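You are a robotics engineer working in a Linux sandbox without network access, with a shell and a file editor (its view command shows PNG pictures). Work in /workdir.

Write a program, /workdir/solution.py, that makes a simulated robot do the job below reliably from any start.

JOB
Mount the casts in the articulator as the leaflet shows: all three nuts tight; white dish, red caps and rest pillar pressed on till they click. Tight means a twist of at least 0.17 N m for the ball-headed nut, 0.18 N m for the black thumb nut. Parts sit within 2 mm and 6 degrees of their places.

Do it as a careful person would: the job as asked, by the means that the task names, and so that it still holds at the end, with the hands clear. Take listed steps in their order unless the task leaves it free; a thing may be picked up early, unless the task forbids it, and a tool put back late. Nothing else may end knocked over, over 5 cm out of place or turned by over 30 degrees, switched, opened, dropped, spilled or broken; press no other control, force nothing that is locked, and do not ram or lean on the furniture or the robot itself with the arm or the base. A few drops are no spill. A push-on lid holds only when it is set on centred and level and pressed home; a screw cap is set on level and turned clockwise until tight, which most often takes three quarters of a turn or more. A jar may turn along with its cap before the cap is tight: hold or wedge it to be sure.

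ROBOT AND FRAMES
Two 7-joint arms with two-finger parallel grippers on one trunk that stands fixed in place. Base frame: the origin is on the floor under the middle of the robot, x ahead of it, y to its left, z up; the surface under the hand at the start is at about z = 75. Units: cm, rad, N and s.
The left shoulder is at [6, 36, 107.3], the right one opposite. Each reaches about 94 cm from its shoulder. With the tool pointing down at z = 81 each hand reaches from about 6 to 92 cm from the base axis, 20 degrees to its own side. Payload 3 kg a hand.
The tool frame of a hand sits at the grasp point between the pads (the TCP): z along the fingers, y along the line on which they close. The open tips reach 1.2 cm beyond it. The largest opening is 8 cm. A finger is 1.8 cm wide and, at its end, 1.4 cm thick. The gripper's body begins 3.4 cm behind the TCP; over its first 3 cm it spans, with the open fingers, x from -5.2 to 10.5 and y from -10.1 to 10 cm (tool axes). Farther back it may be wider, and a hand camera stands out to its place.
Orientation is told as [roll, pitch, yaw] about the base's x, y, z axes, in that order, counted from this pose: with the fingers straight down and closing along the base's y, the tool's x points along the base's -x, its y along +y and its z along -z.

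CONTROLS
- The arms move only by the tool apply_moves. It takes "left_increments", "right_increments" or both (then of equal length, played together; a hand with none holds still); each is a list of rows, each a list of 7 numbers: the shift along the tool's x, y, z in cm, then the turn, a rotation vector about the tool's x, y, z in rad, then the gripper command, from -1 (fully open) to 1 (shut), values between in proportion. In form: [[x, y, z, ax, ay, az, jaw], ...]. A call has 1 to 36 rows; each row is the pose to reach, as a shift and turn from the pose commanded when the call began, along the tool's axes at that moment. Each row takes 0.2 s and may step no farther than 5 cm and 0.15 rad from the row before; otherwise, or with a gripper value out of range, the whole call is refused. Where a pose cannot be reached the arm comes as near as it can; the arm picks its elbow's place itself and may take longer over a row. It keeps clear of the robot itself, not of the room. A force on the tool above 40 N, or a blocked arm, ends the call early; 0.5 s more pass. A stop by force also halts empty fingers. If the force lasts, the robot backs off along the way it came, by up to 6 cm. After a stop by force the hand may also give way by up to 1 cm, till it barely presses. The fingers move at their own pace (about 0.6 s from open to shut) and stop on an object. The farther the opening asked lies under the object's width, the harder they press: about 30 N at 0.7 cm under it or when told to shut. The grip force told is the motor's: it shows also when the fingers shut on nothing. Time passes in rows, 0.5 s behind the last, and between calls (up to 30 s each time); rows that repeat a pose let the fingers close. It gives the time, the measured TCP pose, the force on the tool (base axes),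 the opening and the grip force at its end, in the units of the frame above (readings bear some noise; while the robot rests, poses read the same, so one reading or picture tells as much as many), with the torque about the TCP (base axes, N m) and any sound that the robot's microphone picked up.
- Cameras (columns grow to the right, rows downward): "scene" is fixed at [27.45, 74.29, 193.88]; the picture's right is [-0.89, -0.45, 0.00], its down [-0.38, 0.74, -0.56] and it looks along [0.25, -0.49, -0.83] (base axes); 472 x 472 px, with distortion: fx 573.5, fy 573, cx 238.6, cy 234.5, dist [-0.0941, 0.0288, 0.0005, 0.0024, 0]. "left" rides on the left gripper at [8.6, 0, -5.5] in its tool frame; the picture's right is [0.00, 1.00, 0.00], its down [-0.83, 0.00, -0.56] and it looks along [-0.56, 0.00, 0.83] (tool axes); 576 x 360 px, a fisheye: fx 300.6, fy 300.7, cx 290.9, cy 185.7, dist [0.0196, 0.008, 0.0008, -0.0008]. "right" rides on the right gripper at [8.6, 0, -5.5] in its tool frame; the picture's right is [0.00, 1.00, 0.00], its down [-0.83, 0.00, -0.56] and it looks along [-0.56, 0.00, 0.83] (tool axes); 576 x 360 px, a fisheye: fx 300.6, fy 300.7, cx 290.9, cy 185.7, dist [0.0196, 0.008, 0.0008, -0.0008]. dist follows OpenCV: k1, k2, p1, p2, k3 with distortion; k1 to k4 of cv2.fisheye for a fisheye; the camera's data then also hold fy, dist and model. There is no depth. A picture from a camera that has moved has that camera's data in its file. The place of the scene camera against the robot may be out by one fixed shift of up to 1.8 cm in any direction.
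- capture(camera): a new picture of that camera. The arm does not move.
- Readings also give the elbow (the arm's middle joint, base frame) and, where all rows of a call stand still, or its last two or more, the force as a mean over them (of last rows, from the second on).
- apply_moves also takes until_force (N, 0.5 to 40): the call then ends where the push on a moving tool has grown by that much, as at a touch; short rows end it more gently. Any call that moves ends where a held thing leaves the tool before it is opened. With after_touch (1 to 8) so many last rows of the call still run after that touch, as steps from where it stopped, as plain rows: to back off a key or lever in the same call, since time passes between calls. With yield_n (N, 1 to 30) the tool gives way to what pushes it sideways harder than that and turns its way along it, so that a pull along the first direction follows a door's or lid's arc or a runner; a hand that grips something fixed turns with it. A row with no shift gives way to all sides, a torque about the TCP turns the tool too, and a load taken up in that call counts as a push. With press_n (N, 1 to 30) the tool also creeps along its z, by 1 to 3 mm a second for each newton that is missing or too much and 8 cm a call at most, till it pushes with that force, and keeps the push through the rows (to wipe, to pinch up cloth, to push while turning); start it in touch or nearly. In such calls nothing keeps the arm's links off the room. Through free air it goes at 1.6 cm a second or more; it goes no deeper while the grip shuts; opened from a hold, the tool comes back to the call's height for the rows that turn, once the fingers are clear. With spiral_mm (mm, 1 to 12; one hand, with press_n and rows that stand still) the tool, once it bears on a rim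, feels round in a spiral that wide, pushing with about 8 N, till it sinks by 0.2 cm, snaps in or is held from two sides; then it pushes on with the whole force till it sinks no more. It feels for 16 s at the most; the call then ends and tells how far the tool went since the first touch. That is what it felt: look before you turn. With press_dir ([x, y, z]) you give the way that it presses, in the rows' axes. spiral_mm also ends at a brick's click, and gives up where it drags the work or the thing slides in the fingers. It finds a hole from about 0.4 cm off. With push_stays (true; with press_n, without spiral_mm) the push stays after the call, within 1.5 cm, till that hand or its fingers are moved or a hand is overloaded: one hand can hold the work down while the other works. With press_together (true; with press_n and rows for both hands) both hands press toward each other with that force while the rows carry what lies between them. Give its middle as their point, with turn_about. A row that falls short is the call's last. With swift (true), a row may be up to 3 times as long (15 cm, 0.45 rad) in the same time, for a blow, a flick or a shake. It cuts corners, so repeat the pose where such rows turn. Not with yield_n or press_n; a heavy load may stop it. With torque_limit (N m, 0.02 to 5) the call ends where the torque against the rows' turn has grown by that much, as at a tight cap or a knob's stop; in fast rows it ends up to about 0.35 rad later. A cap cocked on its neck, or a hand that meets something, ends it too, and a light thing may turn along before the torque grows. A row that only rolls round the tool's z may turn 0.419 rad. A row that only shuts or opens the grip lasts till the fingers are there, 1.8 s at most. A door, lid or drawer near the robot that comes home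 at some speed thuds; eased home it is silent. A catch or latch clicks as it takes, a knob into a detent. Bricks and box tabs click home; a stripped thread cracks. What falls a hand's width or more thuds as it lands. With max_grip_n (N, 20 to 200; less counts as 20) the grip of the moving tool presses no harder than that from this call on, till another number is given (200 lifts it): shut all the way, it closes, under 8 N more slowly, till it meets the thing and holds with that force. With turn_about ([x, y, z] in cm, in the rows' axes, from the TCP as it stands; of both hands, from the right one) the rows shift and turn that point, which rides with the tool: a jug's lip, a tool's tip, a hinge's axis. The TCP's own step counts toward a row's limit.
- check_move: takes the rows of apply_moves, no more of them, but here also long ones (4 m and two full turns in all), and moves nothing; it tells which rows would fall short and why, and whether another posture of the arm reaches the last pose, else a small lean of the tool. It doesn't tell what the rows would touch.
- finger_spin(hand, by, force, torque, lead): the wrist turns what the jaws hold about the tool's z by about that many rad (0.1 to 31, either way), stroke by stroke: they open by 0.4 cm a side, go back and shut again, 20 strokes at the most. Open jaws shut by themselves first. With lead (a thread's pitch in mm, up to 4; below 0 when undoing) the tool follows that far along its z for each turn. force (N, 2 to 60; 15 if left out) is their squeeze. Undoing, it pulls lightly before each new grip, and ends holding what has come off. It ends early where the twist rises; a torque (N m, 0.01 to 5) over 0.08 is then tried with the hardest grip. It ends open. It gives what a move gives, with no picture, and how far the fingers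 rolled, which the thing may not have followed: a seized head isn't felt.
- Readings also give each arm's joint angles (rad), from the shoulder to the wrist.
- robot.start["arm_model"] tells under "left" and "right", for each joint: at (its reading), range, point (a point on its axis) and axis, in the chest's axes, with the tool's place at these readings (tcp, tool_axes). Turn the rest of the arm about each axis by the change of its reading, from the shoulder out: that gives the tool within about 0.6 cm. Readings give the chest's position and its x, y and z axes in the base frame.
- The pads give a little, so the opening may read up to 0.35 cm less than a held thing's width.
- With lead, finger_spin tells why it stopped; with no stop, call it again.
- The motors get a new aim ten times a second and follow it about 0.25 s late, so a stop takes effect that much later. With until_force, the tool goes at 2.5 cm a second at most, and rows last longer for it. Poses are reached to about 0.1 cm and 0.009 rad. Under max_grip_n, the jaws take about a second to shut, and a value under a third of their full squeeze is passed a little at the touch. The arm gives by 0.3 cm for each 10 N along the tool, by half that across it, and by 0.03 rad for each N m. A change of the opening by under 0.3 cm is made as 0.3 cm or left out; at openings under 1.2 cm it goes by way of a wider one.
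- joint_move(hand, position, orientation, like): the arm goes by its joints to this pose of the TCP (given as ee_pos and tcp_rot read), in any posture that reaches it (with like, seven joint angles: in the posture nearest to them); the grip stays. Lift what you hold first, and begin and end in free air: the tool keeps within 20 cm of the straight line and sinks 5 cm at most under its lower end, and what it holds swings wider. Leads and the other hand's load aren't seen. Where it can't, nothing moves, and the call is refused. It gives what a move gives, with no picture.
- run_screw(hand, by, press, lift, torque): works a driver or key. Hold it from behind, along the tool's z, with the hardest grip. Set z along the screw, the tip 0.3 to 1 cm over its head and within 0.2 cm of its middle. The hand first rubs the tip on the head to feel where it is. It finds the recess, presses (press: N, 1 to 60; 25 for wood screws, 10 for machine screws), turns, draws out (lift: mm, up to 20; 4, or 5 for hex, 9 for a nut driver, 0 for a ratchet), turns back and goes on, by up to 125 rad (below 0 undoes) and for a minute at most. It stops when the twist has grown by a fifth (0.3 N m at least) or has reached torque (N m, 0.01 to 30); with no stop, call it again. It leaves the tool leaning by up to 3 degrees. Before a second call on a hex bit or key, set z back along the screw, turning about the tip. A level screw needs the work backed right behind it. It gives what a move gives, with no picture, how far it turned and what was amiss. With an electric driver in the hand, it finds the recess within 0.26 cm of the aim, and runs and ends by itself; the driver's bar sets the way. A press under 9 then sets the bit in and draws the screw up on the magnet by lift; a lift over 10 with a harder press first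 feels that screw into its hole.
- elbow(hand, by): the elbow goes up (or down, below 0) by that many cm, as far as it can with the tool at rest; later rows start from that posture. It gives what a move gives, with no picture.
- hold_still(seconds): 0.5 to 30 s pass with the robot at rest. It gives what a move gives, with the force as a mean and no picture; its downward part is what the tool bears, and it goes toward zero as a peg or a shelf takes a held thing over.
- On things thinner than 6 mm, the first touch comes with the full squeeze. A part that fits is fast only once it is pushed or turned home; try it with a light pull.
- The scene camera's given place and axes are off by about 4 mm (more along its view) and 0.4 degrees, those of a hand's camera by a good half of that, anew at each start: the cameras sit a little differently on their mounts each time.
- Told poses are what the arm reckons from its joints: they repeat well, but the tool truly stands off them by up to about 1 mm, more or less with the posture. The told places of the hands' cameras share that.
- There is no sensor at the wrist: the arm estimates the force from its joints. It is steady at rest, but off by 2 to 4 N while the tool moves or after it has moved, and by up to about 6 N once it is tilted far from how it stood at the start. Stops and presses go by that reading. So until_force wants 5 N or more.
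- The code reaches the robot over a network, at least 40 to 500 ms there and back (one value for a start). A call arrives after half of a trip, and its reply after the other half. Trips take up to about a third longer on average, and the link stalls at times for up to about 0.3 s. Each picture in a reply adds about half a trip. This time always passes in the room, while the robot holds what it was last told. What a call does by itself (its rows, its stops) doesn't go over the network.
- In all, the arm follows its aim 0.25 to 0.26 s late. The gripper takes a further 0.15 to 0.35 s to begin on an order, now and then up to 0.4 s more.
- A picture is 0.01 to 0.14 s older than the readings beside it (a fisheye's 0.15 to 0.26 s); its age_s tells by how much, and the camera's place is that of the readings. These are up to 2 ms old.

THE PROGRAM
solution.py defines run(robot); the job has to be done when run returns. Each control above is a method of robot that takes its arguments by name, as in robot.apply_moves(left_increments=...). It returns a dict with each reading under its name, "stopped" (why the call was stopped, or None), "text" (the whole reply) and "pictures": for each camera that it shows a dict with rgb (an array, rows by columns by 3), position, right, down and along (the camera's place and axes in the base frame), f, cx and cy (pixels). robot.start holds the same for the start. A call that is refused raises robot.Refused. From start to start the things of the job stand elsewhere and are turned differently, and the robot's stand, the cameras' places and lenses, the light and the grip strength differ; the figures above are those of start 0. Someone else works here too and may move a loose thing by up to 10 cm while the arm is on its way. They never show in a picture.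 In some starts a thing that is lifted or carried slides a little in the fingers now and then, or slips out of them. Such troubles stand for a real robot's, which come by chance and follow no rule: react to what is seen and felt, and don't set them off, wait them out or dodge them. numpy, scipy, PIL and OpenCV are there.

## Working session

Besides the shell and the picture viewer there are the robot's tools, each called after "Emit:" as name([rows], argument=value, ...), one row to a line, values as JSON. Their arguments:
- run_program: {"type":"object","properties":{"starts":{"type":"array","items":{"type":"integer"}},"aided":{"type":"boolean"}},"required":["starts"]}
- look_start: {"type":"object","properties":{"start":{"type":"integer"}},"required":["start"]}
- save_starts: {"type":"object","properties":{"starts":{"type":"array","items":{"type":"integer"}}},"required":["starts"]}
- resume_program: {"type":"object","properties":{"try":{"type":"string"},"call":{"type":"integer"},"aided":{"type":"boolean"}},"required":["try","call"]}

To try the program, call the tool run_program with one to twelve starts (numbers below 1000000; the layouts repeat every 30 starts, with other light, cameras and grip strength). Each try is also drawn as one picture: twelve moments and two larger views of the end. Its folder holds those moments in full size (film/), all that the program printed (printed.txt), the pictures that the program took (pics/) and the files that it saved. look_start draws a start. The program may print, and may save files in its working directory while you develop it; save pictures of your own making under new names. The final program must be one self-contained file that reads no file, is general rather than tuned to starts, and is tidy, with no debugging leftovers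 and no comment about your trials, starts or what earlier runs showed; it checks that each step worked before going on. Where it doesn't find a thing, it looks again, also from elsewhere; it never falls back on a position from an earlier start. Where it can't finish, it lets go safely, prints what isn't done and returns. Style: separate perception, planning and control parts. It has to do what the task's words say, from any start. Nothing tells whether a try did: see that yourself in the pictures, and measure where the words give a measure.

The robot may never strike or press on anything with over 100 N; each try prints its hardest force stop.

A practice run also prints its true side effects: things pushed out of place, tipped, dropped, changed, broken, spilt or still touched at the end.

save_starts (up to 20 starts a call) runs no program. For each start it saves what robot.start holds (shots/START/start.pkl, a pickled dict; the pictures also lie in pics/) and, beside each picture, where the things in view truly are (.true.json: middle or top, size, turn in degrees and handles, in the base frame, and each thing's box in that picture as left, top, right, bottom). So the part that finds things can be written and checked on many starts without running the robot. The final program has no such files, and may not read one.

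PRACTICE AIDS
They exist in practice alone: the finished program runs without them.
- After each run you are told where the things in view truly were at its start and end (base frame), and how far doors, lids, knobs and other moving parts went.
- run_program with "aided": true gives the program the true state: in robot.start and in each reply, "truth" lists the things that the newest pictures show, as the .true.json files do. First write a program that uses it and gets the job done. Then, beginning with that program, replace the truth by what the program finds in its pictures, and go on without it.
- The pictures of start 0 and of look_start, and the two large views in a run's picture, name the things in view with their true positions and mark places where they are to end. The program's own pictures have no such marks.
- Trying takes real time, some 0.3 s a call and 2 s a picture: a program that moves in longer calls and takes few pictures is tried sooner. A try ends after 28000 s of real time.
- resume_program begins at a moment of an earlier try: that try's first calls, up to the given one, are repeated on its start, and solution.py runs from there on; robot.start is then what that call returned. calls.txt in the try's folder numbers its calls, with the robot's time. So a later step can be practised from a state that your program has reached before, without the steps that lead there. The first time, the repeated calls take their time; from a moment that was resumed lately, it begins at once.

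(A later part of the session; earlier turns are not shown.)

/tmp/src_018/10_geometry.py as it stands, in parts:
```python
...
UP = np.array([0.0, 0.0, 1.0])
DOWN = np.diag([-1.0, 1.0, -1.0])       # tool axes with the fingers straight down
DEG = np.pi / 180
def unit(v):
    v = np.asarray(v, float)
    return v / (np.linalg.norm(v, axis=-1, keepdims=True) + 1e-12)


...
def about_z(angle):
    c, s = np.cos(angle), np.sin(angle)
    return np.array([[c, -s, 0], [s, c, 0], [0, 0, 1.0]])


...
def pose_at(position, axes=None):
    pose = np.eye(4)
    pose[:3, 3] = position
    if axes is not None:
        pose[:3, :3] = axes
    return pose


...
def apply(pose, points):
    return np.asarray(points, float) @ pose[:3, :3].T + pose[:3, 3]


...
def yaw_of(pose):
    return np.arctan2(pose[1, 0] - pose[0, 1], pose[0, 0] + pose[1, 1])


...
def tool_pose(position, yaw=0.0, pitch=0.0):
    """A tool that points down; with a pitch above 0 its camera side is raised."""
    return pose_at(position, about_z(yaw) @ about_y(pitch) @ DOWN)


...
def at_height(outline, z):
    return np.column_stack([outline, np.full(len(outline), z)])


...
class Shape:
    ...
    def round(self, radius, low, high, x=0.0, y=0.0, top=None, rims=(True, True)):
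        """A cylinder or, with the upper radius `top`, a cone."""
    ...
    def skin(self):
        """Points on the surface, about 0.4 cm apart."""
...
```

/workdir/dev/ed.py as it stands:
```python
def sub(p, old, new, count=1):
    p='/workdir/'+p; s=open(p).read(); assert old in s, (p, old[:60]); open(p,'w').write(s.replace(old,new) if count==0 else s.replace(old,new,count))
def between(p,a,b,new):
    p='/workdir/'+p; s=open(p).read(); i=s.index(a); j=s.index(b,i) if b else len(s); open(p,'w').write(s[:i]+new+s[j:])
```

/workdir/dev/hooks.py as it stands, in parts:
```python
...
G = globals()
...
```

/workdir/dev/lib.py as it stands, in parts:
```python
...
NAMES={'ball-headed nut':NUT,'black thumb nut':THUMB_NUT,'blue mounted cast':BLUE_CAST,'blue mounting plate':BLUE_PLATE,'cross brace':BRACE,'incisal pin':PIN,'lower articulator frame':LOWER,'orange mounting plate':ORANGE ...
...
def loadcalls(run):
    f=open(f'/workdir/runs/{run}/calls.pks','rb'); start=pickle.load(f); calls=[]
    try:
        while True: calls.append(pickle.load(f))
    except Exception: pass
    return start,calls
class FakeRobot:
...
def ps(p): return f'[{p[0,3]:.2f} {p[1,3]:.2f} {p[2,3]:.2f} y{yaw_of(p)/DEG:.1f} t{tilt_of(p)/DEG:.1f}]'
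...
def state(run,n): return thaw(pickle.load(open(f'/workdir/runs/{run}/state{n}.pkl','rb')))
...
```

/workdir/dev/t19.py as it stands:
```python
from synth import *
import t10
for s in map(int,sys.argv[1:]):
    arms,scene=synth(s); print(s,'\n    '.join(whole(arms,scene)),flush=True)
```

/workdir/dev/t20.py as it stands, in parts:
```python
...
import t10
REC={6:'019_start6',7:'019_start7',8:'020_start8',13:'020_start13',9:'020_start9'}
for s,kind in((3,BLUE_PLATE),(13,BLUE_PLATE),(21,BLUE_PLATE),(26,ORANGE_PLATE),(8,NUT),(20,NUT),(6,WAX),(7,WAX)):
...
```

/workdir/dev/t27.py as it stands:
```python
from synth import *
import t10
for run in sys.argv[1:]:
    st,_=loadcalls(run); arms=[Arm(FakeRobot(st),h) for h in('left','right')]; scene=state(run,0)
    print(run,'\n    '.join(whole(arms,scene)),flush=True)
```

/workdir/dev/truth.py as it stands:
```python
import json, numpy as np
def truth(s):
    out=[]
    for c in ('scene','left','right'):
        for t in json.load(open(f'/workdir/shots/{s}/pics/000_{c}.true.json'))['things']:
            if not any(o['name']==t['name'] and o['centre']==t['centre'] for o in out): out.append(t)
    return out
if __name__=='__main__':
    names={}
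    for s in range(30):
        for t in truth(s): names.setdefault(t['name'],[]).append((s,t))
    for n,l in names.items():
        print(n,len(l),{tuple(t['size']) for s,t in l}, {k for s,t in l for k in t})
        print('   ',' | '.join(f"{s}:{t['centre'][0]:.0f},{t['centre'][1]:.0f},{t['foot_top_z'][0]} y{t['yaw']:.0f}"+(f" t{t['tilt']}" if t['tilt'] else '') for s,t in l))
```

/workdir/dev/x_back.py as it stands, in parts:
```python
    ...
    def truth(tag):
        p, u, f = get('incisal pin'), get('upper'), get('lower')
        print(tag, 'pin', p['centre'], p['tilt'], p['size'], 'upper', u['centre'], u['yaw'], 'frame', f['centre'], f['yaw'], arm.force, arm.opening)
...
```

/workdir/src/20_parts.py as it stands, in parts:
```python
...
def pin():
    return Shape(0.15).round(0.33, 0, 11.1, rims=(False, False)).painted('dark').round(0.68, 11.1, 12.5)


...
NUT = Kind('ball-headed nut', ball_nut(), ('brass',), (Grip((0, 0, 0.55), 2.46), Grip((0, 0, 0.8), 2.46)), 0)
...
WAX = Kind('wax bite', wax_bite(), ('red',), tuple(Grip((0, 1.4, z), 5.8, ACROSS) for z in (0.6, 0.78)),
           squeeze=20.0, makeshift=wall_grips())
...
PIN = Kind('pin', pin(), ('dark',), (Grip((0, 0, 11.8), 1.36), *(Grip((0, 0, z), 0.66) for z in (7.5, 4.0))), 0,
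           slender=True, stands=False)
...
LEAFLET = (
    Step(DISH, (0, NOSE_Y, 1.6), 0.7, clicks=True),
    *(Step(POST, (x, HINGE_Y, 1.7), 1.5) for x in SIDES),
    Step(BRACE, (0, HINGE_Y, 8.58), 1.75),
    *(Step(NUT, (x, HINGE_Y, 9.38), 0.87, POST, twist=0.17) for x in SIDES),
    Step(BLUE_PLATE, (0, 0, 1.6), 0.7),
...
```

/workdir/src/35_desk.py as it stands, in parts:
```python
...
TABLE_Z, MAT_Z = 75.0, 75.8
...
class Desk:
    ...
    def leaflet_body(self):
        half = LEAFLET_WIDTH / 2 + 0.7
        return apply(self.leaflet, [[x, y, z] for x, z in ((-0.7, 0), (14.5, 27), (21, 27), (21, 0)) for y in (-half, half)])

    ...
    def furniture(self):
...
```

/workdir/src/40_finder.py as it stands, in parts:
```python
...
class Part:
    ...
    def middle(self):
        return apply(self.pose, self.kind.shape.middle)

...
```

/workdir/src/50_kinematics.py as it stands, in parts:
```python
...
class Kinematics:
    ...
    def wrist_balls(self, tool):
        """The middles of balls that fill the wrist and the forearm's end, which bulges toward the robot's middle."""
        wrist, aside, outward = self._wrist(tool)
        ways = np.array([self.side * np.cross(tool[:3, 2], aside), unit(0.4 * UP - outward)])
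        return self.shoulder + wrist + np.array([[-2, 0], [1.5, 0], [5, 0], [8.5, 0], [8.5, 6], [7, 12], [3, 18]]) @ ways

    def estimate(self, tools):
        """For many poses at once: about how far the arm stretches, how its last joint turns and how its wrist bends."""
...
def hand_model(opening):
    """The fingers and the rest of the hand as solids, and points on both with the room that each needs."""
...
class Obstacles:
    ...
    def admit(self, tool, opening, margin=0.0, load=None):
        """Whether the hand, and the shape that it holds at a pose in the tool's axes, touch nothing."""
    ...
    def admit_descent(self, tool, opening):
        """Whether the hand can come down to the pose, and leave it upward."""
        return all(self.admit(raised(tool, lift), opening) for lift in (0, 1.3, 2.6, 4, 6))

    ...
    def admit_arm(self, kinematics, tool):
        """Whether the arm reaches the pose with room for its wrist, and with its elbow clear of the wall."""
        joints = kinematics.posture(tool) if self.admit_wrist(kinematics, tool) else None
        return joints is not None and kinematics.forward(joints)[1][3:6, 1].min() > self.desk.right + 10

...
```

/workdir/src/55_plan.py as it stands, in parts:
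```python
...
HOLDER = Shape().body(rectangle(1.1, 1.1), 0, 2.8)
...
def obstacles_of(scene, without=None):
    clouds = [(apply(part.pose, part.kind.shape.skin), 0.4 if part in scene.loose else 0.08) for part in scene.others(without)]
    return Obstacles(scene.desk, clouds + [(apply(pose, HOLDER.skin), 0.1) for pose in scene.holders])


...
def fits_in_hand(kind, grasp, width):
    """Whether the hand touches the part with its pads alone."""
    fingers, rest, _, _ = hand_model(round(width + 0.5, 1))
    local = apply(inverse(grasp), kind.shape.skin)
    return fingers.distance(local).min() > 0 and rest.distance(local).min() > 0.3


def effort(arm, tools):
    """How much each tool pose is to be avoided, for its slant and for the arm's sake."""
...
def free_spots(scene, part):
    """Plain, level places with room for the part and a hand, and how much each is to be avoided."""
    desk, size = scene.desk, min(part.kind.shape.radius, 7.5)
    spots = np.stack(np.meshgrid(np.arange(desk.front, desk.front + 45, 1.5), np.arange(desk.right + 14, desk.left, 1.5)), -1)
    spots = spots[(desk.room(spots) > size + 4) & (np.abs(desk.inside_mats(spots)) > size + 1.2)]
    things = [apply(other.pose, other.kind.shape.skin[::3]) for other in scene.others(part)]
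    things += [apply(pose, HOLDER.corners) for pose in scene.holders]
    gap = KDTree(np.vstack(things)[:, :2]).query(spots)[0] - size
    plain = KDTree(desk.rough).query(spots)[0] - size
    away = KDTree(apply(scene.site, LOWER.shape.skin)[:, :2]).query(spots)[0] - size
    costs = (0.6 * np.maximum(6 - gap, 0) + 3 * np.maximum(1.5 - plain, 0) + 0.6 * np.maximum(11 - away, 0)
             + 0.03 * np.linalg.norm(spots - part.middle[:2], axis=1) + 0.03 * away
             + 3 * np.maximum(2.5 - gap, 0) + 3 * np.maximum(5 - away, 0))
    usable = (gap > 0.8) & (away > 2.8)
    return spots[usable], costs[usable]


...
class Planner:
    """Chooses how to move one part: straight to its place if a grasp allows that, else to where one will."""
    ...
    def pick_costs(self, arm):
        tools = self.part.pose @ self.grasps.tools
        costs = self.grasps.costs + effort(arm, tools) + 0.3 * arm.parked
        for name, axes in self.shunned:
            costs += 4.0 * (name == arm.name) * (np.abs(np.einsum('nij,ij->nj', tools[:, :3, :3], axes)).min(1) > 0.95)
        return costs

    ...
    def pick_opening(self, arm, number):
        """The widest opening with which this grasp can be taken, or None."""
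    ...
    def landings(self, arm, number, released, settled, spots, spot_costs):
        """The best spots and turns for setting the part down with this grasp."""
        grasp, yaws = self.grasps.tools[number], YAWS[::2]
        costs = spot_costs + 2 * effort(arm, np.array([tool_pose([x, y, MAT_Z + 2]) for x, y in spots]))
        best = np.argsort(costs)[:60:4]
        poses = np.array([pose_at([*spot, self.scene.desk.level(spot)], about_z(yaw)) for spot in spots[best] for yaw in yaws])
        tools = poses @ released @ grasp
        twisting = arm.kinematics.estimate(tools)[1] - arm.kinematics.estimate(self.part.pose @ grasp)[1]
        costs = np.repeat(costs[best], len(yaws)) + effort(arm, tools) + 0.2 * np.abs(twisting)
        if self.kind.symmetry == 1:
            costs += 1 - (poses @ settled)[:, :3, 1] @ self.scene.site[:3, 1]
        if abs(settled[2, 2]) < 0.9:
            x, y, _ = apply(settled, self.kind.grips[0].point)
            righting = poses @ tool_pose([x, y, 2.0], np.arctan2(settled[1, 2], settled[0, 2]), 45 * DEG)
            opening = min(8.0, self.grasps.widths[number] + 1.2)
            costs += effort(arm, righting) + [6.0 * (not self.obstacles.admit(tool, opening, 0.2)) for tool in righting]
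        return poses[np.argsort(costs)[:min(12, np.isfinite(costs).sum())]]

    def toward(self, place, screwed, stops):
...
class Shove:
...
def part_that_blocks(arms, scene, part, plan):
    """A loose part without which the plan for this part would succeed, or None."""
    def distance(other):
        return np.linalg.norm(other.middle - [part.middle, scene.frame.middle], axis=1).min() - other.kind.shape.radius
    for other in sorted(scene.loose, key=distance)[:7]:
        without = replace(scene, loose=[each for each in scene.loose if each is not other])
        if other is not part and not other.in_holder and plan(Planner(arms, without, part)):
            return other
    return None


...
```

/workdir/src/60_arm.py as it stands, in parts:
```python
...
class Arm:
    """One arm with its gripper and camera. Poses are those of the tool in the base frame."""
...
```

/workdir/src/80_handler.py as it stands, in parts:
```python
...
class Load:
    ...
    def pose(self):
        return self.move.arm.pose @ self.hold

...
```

```bash
cd /workdir; cat src/35_desk.py | sed -n 1,167p; cat dev/synth.py dev/t10.py dev/t22.py
```

```text
# =============================================================================
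# Perception: the desk
# =============================================================================

TABLE_Z, MAT_Z = 75.0, 75.8
LEAFLET_WIDTH = 42.4
LEFT_RAILS = [rectangle(1.95, 0.55, 12.0, y) for y in (-2.3, -8.4)]     # low rests for flat parts, from their mat's middle
RIGHT_RAILS = [rectangle(0.55, 2.65, 2.0, 6.0), rectangle(0.55, 3.15, 11.1, 6.0)]


class PlanView:
    """Pictures laid onto one level and averaged. Rows run along x, columns along y."""

    CELL = 0.3

    def __init__(self, pictures, z, low=(15.0, -82.0), high=(106.0, 76.0)):
        self.x, self.y = np.arange(low[0], high[0], self.CELL), np.arange(low[1], high[1], self.CELL)
        grid = np.stack(np.meshgrid(self.x, self.y, [z], indexing='ij'), -1)[:, :, 0]
        self.pictures = pictures
        self.pixels = [picture.project(grid).astype(np.float32) for picture in pictures]
        self.weights = [(30 / np.linalg.norm(grid - picture.eye, axis=-1)).astype(np.float32) ** 4 for picture in pictures]

    def share(self, colours, masks=None):
        """How much of each cell has one of the colours, and whether it is seen at all."""
        total = weight = 0
        for k, picture in enumerate(self.pictures):
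            counts = self.weights[k] * picture.sample(picture.clear if masks is None else masks[k], self.pixels[k])
            total, weight = total + counts * picture.sample(picture.share(colours), self.pixels[k]), weight + counts
        return total / (weight + 1e-6), weight > 1e-3

    def place(self, row, column):
        return np.stack([self.x[0] + self.CELL * np.asarray(row), self.y[0] + self.CELL * np.asarray(column)], -1)

    def stencil(self, outlines, margin=0.0):
        """The union of convex outlines, widened by the margin, as a kernel whose middle is the origin."""
        fine = self.CELL / 3
        half = 3 * int(np.abs(np.vstack(outlines)).max() / self.CELL + 6) + 1
        mask = np.zeros((2 * half + 1,) * 2, np.uint8)
        for outline in outlines:
            cv2.fillConvexPoly(mask, cv2.convexHull(np.round(outline[:, ::-1] / fine + half).astype(np.int32)), 1)
        mask = cv2.distanceTransform(1 - mask, cv2.DIST_L2, 3) * fine <= margin
        return cv2.resize(mask.astype(np.float32), (len(mask) // 3,) * 2, interpolation=cv2.INTER_AREA)

    @staticmethod
    def mean_under(image, seen, kernel, least=0.6):
        """The mean of the seen cells under the kernel, for each place of its middle."""
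        total, count = (cv2.filter2D(np.float32(layer), -1, kernel, borderType=cv2.BORDER_CONSTANT)
                        for layer in (image * seen, seen))
        return total / np.maximum(count, least * kernel.sum())


def learn_table_tone(pictures):
    """Sets one camera's white balance by the bare table that surrounds the green mats."""
    tones = []
    for picture in pictures:
        tone = tone_of(picture.smooth)
        green = (tone[..., 0] < -0.2) & (tone[..., 1] < -0.12) & (picture.clear > 0)
        away = ndimage.distance_transform_edt(~ndimage.binary_opening(green, iterations=6))
        if green.sum() > 3000:
            tones.append(tone[(away > 6) & (away < 20) & (picture.clear > 0) & ~green])
    if tones:
        pictures[0].camera.table_tone = np.median(np.vstack(tones), 0)


def last_step_down(profile, span=6):
    """The index at which a profile that begins high falls for good."""
    padded = np.concatenate([profile, np.zeros(4 * span)])
    ahead = np.convolve(padded, np.ones(4 * span) / (4 * span), 'valid')
    falls = np.flatnonzero((profile < 0.5) & (ahead[:len(profile)] < 0.3))
    return falls[0] if len(falls) else len(profile) - 1


@dataclass
class Desk:
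    """The table's edges, its mats and the leaflet."""
    front: float
    right: float
    left: float
    mats: list              # the corners of each
    leaflet: np.ndarray     # pose of the middle of its lower edge; x points behind it
    rough: np.ndarray       # places where the top is not plain

    @cached_property
    def leaflet_body(self):
        half = LEAFLET_WIDTH / 2 + 0.7
        return apply(self.leaflet, [[x, y, z] for x, z in ((-0.7, 0), (14.5, 27), (21, 27), (21, 0)) for y in (-half, half)])

    @cached_property
    def rails(self):
        outlines = []
        for corners in self.mats:
            middle, (dx, dy) = corners.mean(0), corners[1] - corners[0]
            axes = about_z(wrap(np.arctan2(dy, dx), np.pi / 2))[:2, :2]
            outlines += [middle + rail @ axes.T for rail in (LEFT_RAILS if middle[1] > 0 else RIGHT_RAILS)]
        return outlines

    @cached_property
    def furniture(self):
        def slab(low, high):
            return np.array(list(itertools.product(*zip(low, high))))
        layers = [(corners + 0.3 * unit(corners - corners.mean(0)), MAT_Z) for corners in self.mats]
        layers += [(outline, MAT_Z + 0.8) for outline in self.rails]
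        return Solids([np.vstack([at_height(outline, z) for z in (TABLE_Z - 1, top)]) for outline, top in layers]
                      + [self.leaflet_body, slab((self.front, self.right, 0), (200, self.left + 60, TABLE_Z)),
                         slab((-100, self.right - 50, 0), (200, self.right + 0.5, 250))])

    def inside_mats(self, places):
        """How far each place lies inside a mat; below 0 on the bare table."""
        depth = np.full(np.shape(places)[:-1], -np.inf)
        for corners in self.mats:
            planes = ConvexHull(corners).equations
            depth = np.maximum(depth, -(np.asarray(places)[..., :2] @ planes[:, :2].T + planes[:, 2]).max(-1))
        return depth

    def level(self, places):
        return np.where(self.inside_mats(places) > 0, MAT_Z, TABLE_Z)

    def room(self, places):
        """How far each place lies from the table's edges and from the leaflet."""
        x, y = np.moveaxis(np.asarray(places)[..., :2], -1, 0)
        back, across, _ = np.moveaxis(apply(inverse(self.leaflet), np.stack([x, y, 0 * x], -1)), -1, 0)
        leaflet = np.maximum(-back, np.abs(across) - LEAFLET_WIDTH / 2 - 0.5 * np.maximum(back, 0))
        return np.minimum.reduce([x - self.front, y - self.right, self.left - y, leaflet])


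def find_mats(view):
    green = view.share(('mat',))[0] > 0.5
    green = ndimage.binary_opening(ndimage.binary_fill_holes(ndimage.binary_closing(green, iterations=2)), np.ones((9, 9)))
    labels, count = ndimage.label(green)
    cells = [np.argwhere(labels == k + 1) for k in range(count)]
    boxes = [cv2.boxPoints(cv2.minAreaRect(np.float32(c))) for c in cells if len(c) * view.CELL ** 2 > 80]
    return [view.place(*box.T) + 0.2 * unit(box - box.mean(0)) for box in boxes]


def find_front_edge(view, mats):
    top = view.share(('table', 'mat', 'yellow'))[0]
    corners = np.vstack(mats)
    first = np.searchsorted(view.x, corners[:, 0].min() + 4)
    profile = top[first::-1, (view.y > corners[:, 1].min()) & (view.y < corners[:, 1].max())].mean(1)
    return view.x[first - last_step_down(profile)] + view.CELL / 2


def find_desk(pictures):
    """The desk as the pictures show it, or None."""
    view, mats = PlanView(pictures, TABLE_Z), find_mats(PlanView(pictures, MAT_Z))
    if not mats:
        return None
    front = find_front_edge(view, mats)
    top, seen = view.share(('table', 'mat', 'yellow'))
    rows = (view.x > front + 2) & (view.x < front + 30)
    profile = top[rows].sum(0) / np.maximum(seen[rows].sum(0), 10)
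    middle = np.searchsorted(view.y, np.vstack(mats)[:, 1].mean())
    right, left = view.y[middle - last_step_down(profile[middle::-1])], view.y[middle + last_step_down(profile[middle:])]

    best, half = (-np.inf,), LEAFLET_WIDTH / 2
    for yaw in np.arange(-16, 17, 1.0) * DEG:
        def stencil(*boxes):
            return view.stencil([box @ about_z(yaw)[:2, :2].T for box in boxes])
        border = stencil(rectangle(0.6, half, -0.8), rectangle(1, 1, 0.5, half + 2), rectangle(1, 1, 0.5, -half - 2))
        score = view.mean_under(1 - top, seen, stencil(rectangle(0.8, half, 0.8))) + view.mean_under(top, seen, border)
        score[(view.x < front + 20) | (view.x > front + 65)] = 0
        row, column = np.unravel_index(score.argmax(), score.shape)
        best = max(best, (score.max(), yaw, row, column))
    rough = view.place(*np.nonzero(PlanView(pictures, MAT_Z + 0.4).share(('edge',))[0] > 0.3))
    return Desk(front, right, left, mats, pose_at([*view.place(*best[2:]), TABLE_Z], about_z(best[1])), rough)
from lib import *
import truth,time
def synth(s):
    T=truth.truth(s); st=pickle.load(open(f'/workdir/shots/{s}/start.pkl','rb')); arms=[Arm(FakeRobot(st),h) for h in('left','right')]
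    yc=tpose([t for t in T if t['name'].startswith('yellow')][0]); pin=np.array([t for t in T if t['name']=='incisal pin'][0]['centre'])
    L=apply(yc,at_height(rectangle(14.1,16.1,.1,-2.75),0))[:,:2]; R=rectangle(15.9,13.95,pin[0]-12.2,pin[1]+9.5); front=yc[0,3]-23.3; right=pin[1]-24.2
    desk=Desk(front,right,right+122.7,[L,R],pose_at([front+44.5,right+60,75]),np.array([[500.,500.]]))
    parts=[]
    for t in T:
        if t['name'] not in NAMES and 'pillar' not in t['name']: continue
        k=tkind(t); c=np.array(t['centre'])
        if t['tilt']>45:
            rest=min(k.rests,key=lambda r:abs(tilt_of(r)-t['tilt']*DEG)); pose=pose_at([*c[:2],desk.level(c)],about_z(t['yaw']*DEG))@rest
        else:
            pose=tpose(t); pose[2,3]=max(pose[2,3],desk.level(apply(pose,k.shape.corners)).max())
        parts.append(Part(k,pose,.6))
    frame=[p for p in parts if p.kind is LOWER][0]; parts.remove(frame)

    return arms,Scene(desk,frame,parts,[],[p.pose for p in parts if p.in_holder],frame.pose)
def whole(arms,scene):
    from t10 import chain
    out=[]; scene.site=choose_site(arms,scene)
    for _ in range(6):
        part=part_in_the_way(arms,scene)
        if not part: break
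        m=Planner(arms,scene,part).stopover(); out.append('aside '+part.kind.name+('' if m else ' NONE'))
        if not m: break
        part.pose=steadied(part.kind,m.settled)
    if scene.site is not scene.frame.pose:
        m=Planner(arms,scene,scene.frame).direct(scene.site); out.append('frame'+('' if m else ' NONE')); scene.frame.pose=scene.site
    for step in LEAFLET:
        cand=[p for p in scene.loose if p.kind is step.kind]
        if not cand: continue
        part=min(cand,key=lambda p:np.linalg.norm(p.middle-scene.frame.middle)); at=part.middle[:2].round().astype(int).tolist(); c=chain(arms,scene,part,step)
        if '|' in c or 'NO' in c: out.append(f'{step.kind.name[:9]} {at}: {c}')
        scene.loose.remove(part); scene.mounted.append(Part(step.kind,pose_at(step.place)))
    return out
from lib import *
import time
def chain(arms,scene,part,step):
    out=[]; t0=time.time()
    stops=0
    for _ in range(7):
        m=Planner(arms,scene,part).toward(scene.frame.pose@scene.place_of(step),step.twist>0,stops)
        if not m:
            b=part_that_blocks(arms,scene,part,lambda p:p.toward(scene.frame.pose@scene.place_of(step),step.twist>0,stops))
            if b:
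                m=Planner(arms,scene,b).stopover(); out.append(f'clear {b.kind.name} {m and m.settled[:2,3].round()}')
                if not m: break
                b.pose=m.settled; continue
            s=shove_for(arms,scene,part)
            if not s: out.append('NONE'); break
            d=(s.end-s.start)[:3,3]; out.append(f'shove {s.arm.name[0]} {d[:2].round()} lean {np.arccos(-s.start[2,2])/DEG:.0f}'); part.pose=shifted(part.pose,d-.6*unit(d)); continue
        a,b=part.pose@m.grasp,m.target@m.grasp
        out.append(f"{m.arm.name[0]} {np.arccos(-a[2,2])/DEG*np.sign(a[2,0]):.0f}/{np.arccos(-b[2,2])/DEG*np.sign(b[2,0]):.0f} z{m.grasp[2,3]:.1f}"+('' if m.settled is None else f' t{tilt_of(m.settled)/DEG:.0f}@{m.target[0,3]:.0f},{m.target[1,3]:.0f}')+(' NOVIEW' if len(viewpoints(m.arm,scene,part,a))<2 else ''))
        if m.settled is None: break
        part.pose=steadied(part.kind,m.settled); stops+=1
    return ' | '.join(out)+f' {time.time()-t0:.0f}s'
if __name__=='__main__':
    rng=np.random.default_rng(1)
    for run,n,kind in(('018_start45',2,POST),('018_start42',1,POST),('018_start42',12,PIN),('018_start60',12,PIN)):
        st,_=loadcalls(run); arms=[Arm(FakeRobot(st),h) for h in('left','right')]
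        for trial in range(6):
            scene=state(run,n); part=[p for p in scene.loose if p.kind is kind][0]; obs=obstacles_of(scene,part); home=part.middle
            while True:
                place=home+rng.uniform(.1,1)*(scene.frame.middle-home)+rng.normal(0,4,3); yaw=rng.uniform(0,6.3)
                if run=='018_start45' and trial==0: place,yaw=np.array([71.05,-7.1,0]),210*DEG
                part.pose=steadied(kind,pose_at([*place[:2],scene.desk.level(place)],about_z(yaw))@kind.rests[1])
                if obs.admit_part(kind.shape,shifted(part.pose,.1*UP),0.0) or (run=='018_start45' and trial==0): break
            print(run,kind.name,place[:2].round(),round(yaw/DEG),'d%.0f'%np.linalg.norm((place-scene.frame.middle)[:2]),chain(arms,scene,part,LEAFLET[n]))
"""far parts at random places and turns: which can't be fetched?"""
from synth import *
import t10
seed=int(sys.argv[1]); rng=np.random.default_rng(seed); N=int(sys.argv[2])
kinds=[BLUE_PLATE,WAX,WAX,BLUE_CAST,ORANGE_PLATE,UPPER,NUT,THUMB_NUT,DISH,CAP,PILLAR,PILLAR]
for n in range(N):
    s=int(rng.choice([0,2,3,4,6,7,8,9,13,14,15,18,19,20,21,25,27,29])); arms,scene=synth(s); kind=kinds[n%len(kinds)]; side=1 if kind in kinds[:5] else -1
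    scene.site=choose_site(arms,scene); scene.frame.pose=scene.site; step=[st for st in LEAFLET if st.kind is kind][0]
    scene.loose=[p for p in scene.loose if p.kind is not kind and p.middle[0]<80]; obs=obstacles_of(scene)
    while True:
        r,a=rng.uniform(79,88),rng.uniform(-.15,.18); c=np.array([6+r*np.cos(a),side*(36+r*np.sin(a))])
        pose=pose_at([*c,75],about_z(rng.uniform(0,6.3)))@kind.rests[1 if kind is PILLAR else 0]
        if obs.admit_part(kind.shape,shifted(pose,.1*UP),0.0) and scene.desk.room(apply(pose,kind.shape.corners)).min()>3 : break
    part=Part(kind,steadied(kind,pose),.6); scene.loose.append(part); room=scene.desk.room(c); mat=-scene.desk.inside_mats(c)
    print(s,kind.name,c.round(1),f'r{r:.1f} y{yaw_of(pose)/DEG:.0f} room{room:.1f} mat{mat:.1f}',t10.chain(arms,scene,part,step),flush=True)
```

```bash
cd /workdir/dev; cat > t30.py <<'E'
from lib import *
import time
run='019_start7'; st,_=loadcalls(run); arms=[Arm(FakeRobot(st),h) for h in('left','right')]; scene=state(run,0)
part=[p for p in scene.loose if p.kind is WAX][0]; print(ps(part.pose),ps(scene.desk.leaflet), scene.desk.leaflet_body.round(1).tolist())
order=[s.kind for s in LEAFLET]; scene.loose=[p for p in scene.loose if order.index(p.kind)>=order.index(WAX)]
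part.pose=pose_at([91.98,42.03,75],about_z(-51.3*DEG))
for grips in (WAX.grips,WAX.makeshift):
    pl=Planner(arms,scene,part,grips=grips); G=pl.grasps; arm=arms[0]
    tools=part.pose@G.tools; stretch=arm.kinematics.estimate(tools)[0]; c=pl.pick_costs(arm)
    ok=[k for k in np.argsort(c)[:np.isfinite(c).sum()] if pl.pick_opening(arm,k)]
    print(np.isfinite(c).sum(),len(ok),'min stretch',stretch[tools[:,2,2]<-.55].min())
    for k in (ok[:5]+list(np.argsort(c)[:min(25,np.isfinite(c).sum())])):
        t=tools[k]; w=G.widths[k]; fing,rest,pts,room=hand_model(round(w+.7,1)); d=scene.desk.furniture.distance(apply(t,pts))-room
        print('   ',round(c[k],1), 'pitch',round(G.pitches[k]/DEG),'b', round(G.bearings[k]/DEG),'yaw',round(yaw_of(t[:3,:3]@DOWN.T)/DEG), t[:3,3].round(2), round(stretch[k],1), pl.obstacles.admit_descent(t,w+.7), pl.obstacles.admit_arm(arm.kinematics,t), fits_in_hand(part.kind,G.tools[k],w), pl.pick_opening(arm,k),round(d.min(),2),pts[d.argmin()].round(1))
E
python3 t30.py
```

```text
[91.72 42.24 75.00 y-52.2 t0.0] [94.50 4.40 75.00 y-1.0 t0.0] [[93.4, -17.5, 75.0], [94.2, 26.3, 75.0], [108.6, -17.7, 102.0], [109.4, 26.0, 102.0], [115.1, -17.9, 102.0], [115.9, 25.9, 102.0], [115.1, -17.9, 75.0], [115.9, 25.9, 75.0]]
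6 1 min stretch 69.98679834792921
    13.7 pitch 45 b 180 yaw -141 [92.84 42.72 76.78] 70.7 True True True 7.6 0.15 [-5.2 -1.8 -4.3]
    11.0 pitch 52 b 180 yaw -141 [92.74 42.64 76.56] 70.3 False False True None -0.4 [-5.2 -1.8 -4.3]
    11.5 pitch 52 b 180 yaw -141 [92.74 42.64 76.74] 70.2 False False True None -0.22 [-5.2 -1.8 -4.3]
    13.5 pitch 45 b 180 yaw -141 [92.85 42.73 76.49] 70.8 False True True None -0.14 [-0.9 -4.8  1.2]
    13.6 pitch 45 b 180 yaw -141 [92.84 42.72 76.6 ] 70.8 False True True None -0.02 [-0.9 -4.8  1.2]
    13.7 pitch 45 b 180 yaw -141 [92.84 42.72 76.78] 70.7 True True True 7.6 0.15 [-5.2 -1.8 -4.3]
    15.5 pitch 38 b 180 yaw -141 [92.64 42.56 76.51] 71.2 False False True None -0.13 [-0.9 -4.8  1.2]
30 5 min stretch 67.58510270282953
    10.5 pitch 38 b 146 yaw -176 [92.01 40.42 76.78] 69.1 True True True 3.4472585114243293 0.14 [-0.9 -2.6  1.2]
    10.6 pitch 30 b 146 yaw -176 [92.14 40.43 76.8 ] 70.2 True True True 3.4472585114243293 0.17 [-0.9 -2.6  1.2]
    11.7 pitch 38 b 160 yaw -161 [92.89 40.49 76.78] 70.2 True True True 3.294218947093187 0.14 [-0.9 -2.6  1.2]
    17.4 pitch 45 b 170 yaw -152 [93.61 40.74 76.75] 70.7 True True True 3.245324542142748 0.13 [-0.9 -2.6  1.2]
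    20.2 pitch 30 b 160 yaw -161 [93.02 40.53 76.8 ] 71.3 True True True 3.294218947093187 0.17 [-0.9 -2.6  1.2]
    7.3 pitch -30 b 302 yaw -19 [90.98 40.89 76.55] 69.7 False True False None -0.76 [10.6 -2.  -4.9]
    7.9 pitch -30 b 326 yaw 4 [91.71 40.4  76.55] 69.8 False True False None -0.76 [10.6 -2.  -4.9]
    8.2 pitch 30 b 146 yaw -176 [91.71 40.4  76.55] 69.8 False True False None -0.08 [-0.9 -2.6  1.2]
    8.6 pitch -30 b 302 yaw -19 [91.33 40.77 76.51] 70.0 False True False None -0.8 [10.6 -2.  -4.9]
    9.1 pitch 45 b 190 yaw -131 [91.08 43.9  76.75] 70.1 False True True None -0.13 [-5.2 -1.8 -4.3]
    9.3 pitch -30 b 326 yaw 4 [92.08 40.43 76.51] 70.2 False True True None -0.8 [10.6 -2.  -4.9]
    9.6 pitch 30 b 146 yaw -176 [92.08 40.43 76.51] 70.2 False True True None -0.13 [-0.9 -2.6  1.2]
    9.6 pitch -30 b 302 yaw -19 [91.39 40.75 76.8 ] 70.0 False True True None -0.51 [10.6 -2.  -4.9]
    9.8 pitch 52 b 190 yaw -131 [90.99 43.81 76.71] 69.7 False True True None -1.01 [-5.2 -1.8 -4.3]
    10.3 pitch -30 b 326 yaw 4 [92.14 40.43 76.8 ] 70.2 False True True None -0.51 [10.6 -2.  -4.9]
    10.5 pitch 38 b 146 yaw -176 [92.01 40.42 76.78] 69.1 True True True 3.4472585114243293 0.14 [-0.9 -2.6  1.2]
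    10.6 pitch 30 b 146 yaw -176 [92.14 40.43 76.8 ] 70.2 True True True 3.4472585114243293 0.17 [-0.9 -2.6  1.2]
    11.7 pitch 38 b 160 yaw -161 [92.89 40.49 76.78] 70.2 True True True 3.294218947093187 0.14 [-0.9 -2.6  1.2]
    12.9 pitch 38 b 190 yaw -131 [91.16 44.   76.78] 70.8 False True True None 0.14 [-0.9 -2.6  1.2]
    13.0 pitch 45 b 160 yaw -161 [92.77 40.45 76.75] 69.6 False True True None -0.13 [-5.2 -1.8 -4.3]
    13.3 pitch 45 b 146 yaw -176 [91.87 40.41 76.75] 68.5 False True True None -0.13 [-5.2 -1.8 -4.3]
    14.5 pitch -22 b 302 yaw -19 [91.08 40.86 76.6 ] 71.1 False True False None 0.0 [ 0.9 -2.9  1.2]
    15.0 pitch -22 b 302 yaw -19 [91.13 40.84 76.49] 71.1 False True False None -0.11 [ 0.9 -2.9  1.2]
    15.0 pitch 30 b 160 yaw -161 [92.61 40.39 76.55] 70.9 False True True None -0.08 [-0.9 -2.6  1.2]
    15.0 pitch -30 b 340 yaw 19 [92.61 40.39 76.55] 70.9 False True True None -0.76 [10.6 -2.  -4.9]
    15.4 pitch 52 b 200 yaw -121 [90.54 43.03 76.71] 70.8 False True True None -0.74 [-5.2 -1.8 -4.3]
    16.1 pitch 52 b 170 yaw -152 [93.5  40.68 76.71] 70.3 False False True None -0.25 [-5.2 -1.8 -4.3]
    16.7 pitch 52 b 160 yaw -161 [92.64 40.4  76.71] 69.3 False False True None -0.49 [-5.2 -1.8 -4.3]
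    17.1 pitch 45 b 200 yaw -121 [90.61 43.14 76.75] 71.1 False True True None -0.13 [-5.2 -1.8 -4.3]
    17.3 pitch 52 b 90 yaw 129 [90.5  41.39 76.71] 70.8 False True False None -1.05 [-5.2  1.8 -4.3]
```

```bash
cd /workdir/dev; cat > e.py <<'E'
from ed import *
sub('src/55_plan.py','''    things += [apply(pose, HOLDER.corners) for pose in scene.holders]
''','''    things += [apply(pose, HOLDER.corners) for pose in scene.holders] + [at_height(rail, MAT_Z) for rail in desk.rails]
''')
E
python3 e.py; export OMP_NUM_THREADS=1 OPENBLAS_NUM_THREADS=1; (timeout 560 python3 t27.py 019_start2 019_start4 019_start6 019_start7 020_start8 020_start13 020_start11 020_start14 020_start9 > /tmp/o1.txt 2>&1 &) ; timeout 560 python3 t19.py 3 15 18 19 20 21 23 25 27 28 29 > /tmp/o2.txt 2>&1; sleep 5; cat /tmp/o1.txt /tmp/o2.txt
```

```text
019_start2 rest pill [58, -26]: r 45/-38 z3.2 t0@58,-26 | r 0/0 z3.2 1s
019_start4 blue cast [93, 47]: l -32/-30 z3.9 t0@63,34 | l 0/0 z2.4 0s
    thumb nut [53, -30]: r -6/15 z1.4 t0@60,-14 | l 0/0 z1.5 0s
019_start6 wax bite [90, 39]: l 22/22 z1.6 t0@64,30 | l -0/0 z1.4 0s
    upper fra [76, -11]: r -6/-6 z1.6 t1@62,-41 | r -1/0 z1.4 0s
    rest pill [62, -5]: l 45/38 z2.6 t90@65,27 | l 45/-38 z3.2 t0@66,29 | l 0/0 z3.2 2s
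019_start7 wax bite [92, 42]: l 38/38 z1.8 t0@64,28 | l 0/0 z1.4 0s
    thumb nut [58, 8]: l -7/-8 z1.5 t0@55,16 | r 0/-0 z1.5 1s
    rest pill [68, -27]: r 45/-38 z3.2 t0@63,-26 | r -8/-7 z3.2 1s
020_start8 ball-head [94, -37]: NONE 3s
    rest pill [57, -28]: r 45/-38 z3.2 t0@59,-34 | r 0/0 z3.2 0s
3 frame
    blue plat [90, 39]: l -23/-23 z1.8 t0@77,52 | l -15/-15 z1.6 2s
15 aside wax bite
    aside thumb nut
    frame
    ball-head [46, -24]: r 18/-8 z0.5 t90@50,-15 | r 45/-30 z1.2 t0@51,-13 | l 0/0 z1.4 4s
18 frame
19 aside thumb nut
    frame
20 frame
    ball-head [93, -37]: NONE 3s
Traceback (most recent call last):
  File "/workdir/dev/t19.py", line 4, in <module>
    arms,scene=synth(s); print(s,'\n    '.join(whole(arms,scene)),flush=True)
                                               ~~~~~^^^^^^^^^^^^
  File "/workdir/dev/synth.py", line 26, in whole
    m=Planner(arms,scene,part).stopover(); out.append('aside '+part.kind.name+('' if m else ' NONE'))
  File "/workdir/src/55_plan.py", line 212, in stopover
    return next(itertools.chain(promising, self.stopovers(tilt_of(self.part.pose) - 0.3), self.stopovers(), self.tows()), None)
  File "/workdir/src/55_plan.py", line 211, in <genexpr>
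    promising = (move for move in itertools.islice(self.stopovers(), 36) if self.leads_on(move, place))
                                  ~~~~~~~~~~~~~~~~^^^^^^^^^^^^^^^^^^^^^^
  File "/workdir/src/55_plan.py", line 200, in stopovers
    for spot in self.landings(arm, number, released, settled, *spots)))
                ~~~~~~~~~~~~~^^^^^^^^^^^^^^^^^^^^^^^^^^^^^^^^^^^^^^^^
  File "/workdir/src/55_plan.py", line 227, in landings
    costs = spot_costs + 2 * effort(arm, np.array([tool_pose([x, y, MAT_Z + 2]) for x, y in spots]))
                             ~~~~~~^^^^^^^^^^^^^^^^^^^^^^^^^^^^^^^^^^^^^^^^^^^^^^^^^^^^^^^^^^^^^^^^^
  File "/workdir/src/55_plan.py", line 55, in effort
    roll, lean = np.arcsin(np.abs(tools[..., 2, 1]).clip(0, 1)), np.arccos((-tools[..., 2, 2]).clip(-1, 1))
                                  ~~~~~^^^^^^^^^^^
IndexError: too many indices for array: array is 1-dimensional, but 2 were indexed
```

```bash
cd /workdir/dev; cat > t31.py <<'E'
from synth import *
run='020_start8'; st,_=loadcalls(run); arms=[Arm(FakeRobot(st),h) for h in('left','right')]; scene=state(run,0)
part=max([p for p in scene.loose if p.kind is NUT],key=lambda p:p.middle[0]); pin=[p for p in scene.loose if p.kind is PIN][0]; print(ps(part.pose),ps(pin.pose))
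K=arms[1].kinematics; obs=obstacles_of(scene,part); pts=apply(pin.pose,PIN.shape.skin)
for yaw in range(-50,51,5):
    row=[]
    for pitch in (25,30,35,40,45,50,55):
        t=tool_pose(part.pose[:3,3]+[0,0,.8],np.pi+yaw*DEG,pitch*DEG)@pose_at([0,0,-.92])
        if t[0,2]<0: t=tool_pose(part.pose[:3,3]+[0,0,.8],np.pi+yaw*DEG,-pitch*DEG)@pose_at([0,0,-.92])
        b=K.wrist_balls(t); b[0]+=1.2*unit(b[1]-b[0]); d=np.linalg.norm(pts[:,None]-b,axis=2).min()
        s,tw,bend=K.estimate(t)
        row.append(f'{s:.1f}/{d:.1f}/{bend:.2f}{"*" if obs.admit(t,3.2) else " "}')
    print(yaw,' '.join(row))
for s in range(30):
    T=truth.truth(s); pin=[t for t in T if t['name']=='incisal pin'][0]['centre']
    print(s,pin[:2],[(t['name'][:9],t['centre'][:2]) for t in T if t['centre'][0]>pin[0]+5 and t['centre'][1]<-10 and t['name'] in NAMES])
E
python3 t31.py
```

```text
[94.10 -37.37 75.00 y-89.0 t0.0] [77.38 -40.61 75.80 y-106.4 t0.1]
-50 75.1/9.2/0.92* 74.5/9.0/0.85  73.9/8.9/0.78  73.5/9.0/0.71  73.1/9.3/0.64  72.9/9.7/0.56  72.7/10.3/0.47 
-45 74.6/8.5/0.88* 73.9/8.1/0.81  73.3/7.9/0.73  72.8/8.0/0.65  72.4/8.1/0.57  72.1/8.5/0.48  71.9/9.0/0.34 
-40 74.2/7.8/0.85* 73.4/7.3/0.76  72.7/7.0/0.68  72.2/6.9/0.60  71.8/7.0/0.44  71.4/7.3/0.30  71.2/7.7/0.18 
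-35 73.8/7.1/0.82* 72.9/6.5/0.73  72.2/6.2/0.64  71.7/6.0/0.46  71.3/6.0/0.32  70.9/6.2/0.20  70.7/6.6/0.09 
-30 73.4/6.5/0.79* 72.6/5.8/0.69  71.8/5.4/0.54  71.3/5.2/0.37  70.8/5.2/0.24  70.5/5.4/0.12  70.3/5.6/0.01 
-25 73.1/5.9/0.76* 72.2/5.2/0.66  71.5/4.7/0.46  70.9/4.6/0.31  70.5/4.6/0.18  70.3/4.8/0.06  70.1/4.9/-0.05 
-20 72.9/5.5/0.74* 72.0/4.7/0.62  71.2/4.2/0.40  70.7/4.2/0.26  70.3/4.4/0.13  70.1/4.5/0.01  70.0/4.7/-0.09 
-15 72.7/5.0/0.73* 71.8/4.2/0.55  71.0/3.9/0.36  70.5/4.1/0.22  70.2/4.4/0.09  70.0/4.8/-0.03  70.0/5.0/-0.13 
-10 72.6/4.7/0.72* 71.6/3.8/0.52  70.9/3.7/0.34  70.4/4.2/0.19  70.1/4.7/0.06  70.0/5.3/-0.06  70.1/5.3/-0.16 
-5 72.5/4.4/0.71* 71.6/3.6/0.50  70.8/3.6/0.32  70.3/4.3/0.17  70.0/5.2/0.04  70.0/5.7/-0.08  70.1/5.9/-0.18 
0 72.5/4.2/0.71* 71.6/3.3/0.50  70.8/3.5/0.32  70.3/4.3/0.17  70.0/5.5/0.04  70.0/6.2/-0.08  70.1/6.8/-0.19 
5 72.5/4.0/0.71* 71.6/3.1/0.51  70.8/3.3/0.33  70.3/4.3/0.18  70.0/5.5/0.05  70.0/6.5/-0.07  70.1/7.4/-0.17 
10 72.6/3.9/0.72* 71.7/3.0/0.53  70.9/3.1/0.34  70.4/4.1/0.20  70.1/5.2/0.07  70.0/6.4/-0.05  70.1/7.4/-0.15 
15 72.8/3.9/0.73* 71.8/2.9/0.57  71.1/2.8/0.38  70.6/3.7/0.23  70.2/4.7/0.10  70.0/5.9/-0.01  70.0/6.8/-0.11 
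20 73.0/4.0/0.75* 72.1/2.9/0.65  71.3/2.5/0.42  70.8/3.2/0.27  70.4/4.1/0.14  70.2/5.0/0.03  70.1/5.8/-0.08 
25 73.2/4.2/0.77* 72.3/3.0/0.67  71.6/2.3/0.48  71.0/2.6/0.33  70.6/3.4/0.20  70.4/4.1/0.08  70.2/4.5/-0.03 
30 73.5/4.5/0.80* 72.7/3.3/0.70  72.0/2.3/0.59  71.4/2.1/0.40  71.0/2.6/0.27  70.7/3.0/0.15  70.5/3.3/0.04 
35 73.9/4.7/0.83* 73.1/3.6/0.74  72.4/2.6/0.65  71.9/2.0/0.51  71.4/2.2/0.36  71.1/2.2/0.23  70.9/2.3/0.12 
40 74.3/5.1/0.86* 73.6/4.0/0.78  72.9/3.0/0.70  72.4/2.4/0.62  72.0/2.2/0.51  71.7/2.1/0.35  71.4/2.1/0.23 
45 74.8/5.5/0.89* 74.1/4.5/0.82  73.5/3.7/0.75  73.0/3.0/0.67  72.6/2.8/0.59  72.3/2.7/0.51  72.1/2.8/0.42 
50 75.3/6.1/0.93* 74.7/5.2/0.87  74.2/4.4/0.80  73.7/4.0/0.74  73.4/3.8/0.67  73.2/3.7/0.59  73.0/3.9/0.50 
0 [82.5, -30.5] []
1 [57.5, -50.5] []
2 [72.5, -30.5] []
3 [72.5, -30.5] [('ball-head', [83.0, -30.1])]
4 [81.9, -30.2] []
5 [62.5, -35.5] [('upper art', [68.9, -26.9]), ('red joint', [70.0, -16.3])]
6 [82.0, -28.0] []
7 [82.5, -30.5] []
8 [77.5, -40.5] [('ball-head', [93.9, -37.1])]
9 [72.5, -40.5] [('upper art', [84.1, -38.7])]
10 [72.5, -30.5] []
11 [66.5, -40.4] []
12 [67.5, -30.5] [('red joint', [77.7, -33.5])]
13 [77.5, -30.5] [('white inc', [86.9, -31.7])]
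14 [77.5, -35.5] []
15 [77.5, -40.5] []
16 [57.5, -40.5] []
17 [77.4, -40.3] []
18 [76.3, -28.6] [('upper art', [88.0, -26.1])]
19 [77.0, -38.5] [('red joint', [88.3, -38.2])]
20 [77.3, -38.0] [('ball-head', [92.6, -36.8])]
21 [75.2, -46.4] []
22 [61.0, -35.4] [('ball-head', [82.0, -27.4])]
23 [57.5, -40.5] [('upper art', [67.6, -40.7])]
24 [57.5, -40.5] []
25 [77.4, -30.3] []
26 [67.7, -28.5] []
27 [77.5, -37.4] []
28 [78.4, -34.8] []
29 [82.5, -40.5] []
```

```bash
cd /workdir/dev; cat > e.py <<'E'
from ed import *
sub('src/55_plan.py',''' + [at_height(rail, MAT_Z) for rail in desk.rails]
''','''
''')
sub('src/55_plan.py','''    plain = KDTree(desk.rough).query(spots)[0] - size
''','''    plain = KDTree(np.vstack([desk.rough, *desk.rails])).query(spots)[0] - size
''')
sub('src/55_plan.py','''        costs = spot_costs + 2 * effort(arm, np.array([tool_pose([x, y, MAT_Z + 2]) for x, y in spots]))
        best = np.argsort(costs)[:60:4]
''','''        if not len(spots):
            return
        costs = spot_costs + 2 * effort(arm, np.array([tool_pose([x, y, MAT_Z + 2]) for x, y in spots]))
        best = np.argsort(costs)[:60:4]
''')
sub('src/55_plan.py','''        return poses[np.argsort(costs)[:min(12, np.isfinite(costs).sum())]]
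''','''        underside = apply(settled, self.kind.shape.skin[::3]) + 0.2 * UP
        ranked = poses[np.argsort(costs)[:np.isfinite(costs).sum()]]
        yield from itertools.islice((pose for pose in ranked if self.scene.desk.furniture.distance(apply(pose, underside)).min() > 0), 12)
''')
sub('src/55_plan.py','''    """A loose part without which the plan for this part would succeed, or None."""
''','''    """A loose part without which the plan for this part would succeed, or None. One in a holder is the last choice."""
''')
sub('src/55_plan.py','''    for other in sorted(scene.loose, key=distance)[:7]:
''','''    for other in sorted(sorted(scene.loose, key=distance)[:7], key=lambda other: other.in_holder):
''')
sub('src/55_plan.py','''        if other is not part and not other.in_holder and plan(''','''        if other is not part and plan(''')
sub('src/50_kinematics.py','[[-2, 0], [1.5, 0], [5, 0], [8.5, 0],','[[-1, 0], [2, 0], [5, 0], [8.5, 0],')
E
python3 e.py; grep -n "in_holder" -B1 -A4 ../src/40_finder.py | head -60; grep -l "INJECTED drop pin" ../runs/*/log.txt; export OMP_NUM_THREADS=1 OPENBLAS_NUM_THREADS=1; ls ../runs/02*/state0.pkl; (timeout 560 python3 t27.py 020_start8 020_start11 020_start14 020_start9 019_start6 > /tmp/o1.txt 2>&1 &) ; timeout 560 python3 t19.py 13 20 21 23 25 27 28 29 > /tmp/o2.txt 2>&1; sleep 5; cat /tmp/o1.txt /tmp/o2.txt
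```

```text
54-    @property
55:    def in_holder(self):
56-        return self.kind.slender and tilt_of(self.pose) < 0.5
57-
58-    def update(self, found):
59-        """Takes over a new finding if that can be trusted, and tells whether it did."""
--
192-        schedule = COARSE + FINE[1:] if distance < 25 else SURVEY
193:        lean = min(lean, 0.015) if part.in_holder else lean
194-        fit = fit_shape(kind.shape, guess, pictures, belief([1.0, 1.0, 0.3], [lean, lean, 0.3]), near, schedule, limit=200)
195-        middle = apply(fit.pose, kind.shape.middle)[None]
196-        if any(shape.solids.distance(apply(inverse(pose), middle))[0] < 0.2 for shape, pose in near):
197-            return part
--
199-        odds = 1.0 if not upside_down else 1.7 if shows_hollow(kind, fit.pose, pictures) else 0.85
200:        odds *= 1.25 if kind.polished and part.in_holder else 1.0
201-        odds /= 1 + (max(self.depth(kind, fit.pose) - 0.015 * distance, 0) / 0.5) ** 2
202-        rating = odds * fit.score * colour_agreement(kind, fit.pose, pictures, masks) * min(1.0, 2 * fit.seen)
203-        return Part(kind, fit.pose, rating)
204-
--
240-        kind = part.kind
241:        if kind.ends is None or part.in_holder:
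242-            return part
243-        pictures = self._views_of(kind, part.pose)[0]
244-        ways = part, self.judge(kind, flipped(kind, part.pose))
245-        best = max(ways, key=lambda way: fit_shape(kind.ends, way.pose, pictures, belief(0.03, 0.005)).score)
--
318-            finder.take(parts[-1])
319:    return Scene(desk, parts[0], parts[1:], holders=[part.pose for part in parts if part.in_holder])
320-
321-
322-def fit_articulator(scene, pictures, guess):
323-    """The pose of the lower frame with all that is on it."""
../runs/019_start4/log.txt
../runs/020_start10/state0.pkl
../runs/020_start11/state0.pkl
../runs/020_start13/state0.pkl
../runs/020_start14/state0.pkl
../runs/020_start16/state0.pkl
../runs/020_start17/state0.pkl
../runs/020_start8/state0.pkl
../runs/020_start9/state0.pkl
../runs/021_start6/state0.pkl
../runs/021_start8/state0.pkl
020_start8 ball-head [94, -37]: clear pin [64. 18.] | r 45/37 z1.8 t0@59,-37 | r 0/-0 z1.4 3s
    rest pill [57, -28]: r 45/-38 z3.2 t0@59,-34 | r 0/0 z3.2 1s
020_start11 rest pill [62, -34]: r 3/0 z2.9 t90@53,-23 | r 45/-38 z3.2 t0@52,-21 | r 0/0 z3.2 1s
020_start14 ball-head [84, -5]: r -27/-23 z1.6 t0@71,-19 | r 0/-0 z1.4 0s
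    rest pill [82, -44]: r -15/-8 z2.8 t90@73,-28 | r 45/-38 z3.2 t0@73,-27 | r 0/0 z3.2 1s
020_start9 rest pill [75, -21]: r -7/-8 z2.1 t90@66,-32 | r 45/-38 z3.2 t0@66,-30 | r 0/0 z3.2 1s
019_start6 wax bite [90, 39]: l 22/22 z1.6 t0@64,30 | l -0/0 z1.4 0s
    upper fra [76, -11]: r -6/-6 z1.6 t1@62,-41 | r -1/0 z1.4 0s
    rest pill [62, -5]: l 45/38 z2.6 t90@65,27 | l 45/-38 z3.2 t0@66,29 | l 0/0 z3.2 2s
13 frame
    ball-head [80, -26]: r -15/-15 z1.6 t0@74,-21 | r 0/0 z1.4 1s
    blue plat [94, 39]: l 45/37 z1.7 t0@53,24 | l -15/-15 z1.6 3s
20 frame
    ball-head [93, -37]: clear pin [ 58. -26.] | r 38/38 z1.8 t0@78,-48 | r 0/0 z1.4 2s
21 aside upper frame
    frame
23 ball-head [30, -36]: r 23/23 z1.6 t0@52,-22 | r 0/0 z1.4 0s
    upper fra [68, -41]: r 30/22 z1.3 t0@42,18 | r 0/0 z1.4 0s
    thumb nut [27, -22]: r 15/15 z1.6 t0@30,2 | r 0/0 z1.5 0s
25 aside wax bite
    frame
27 aside wax bite
    frame
28 aside red cap
    frame
29 aside white dish
    frame
```

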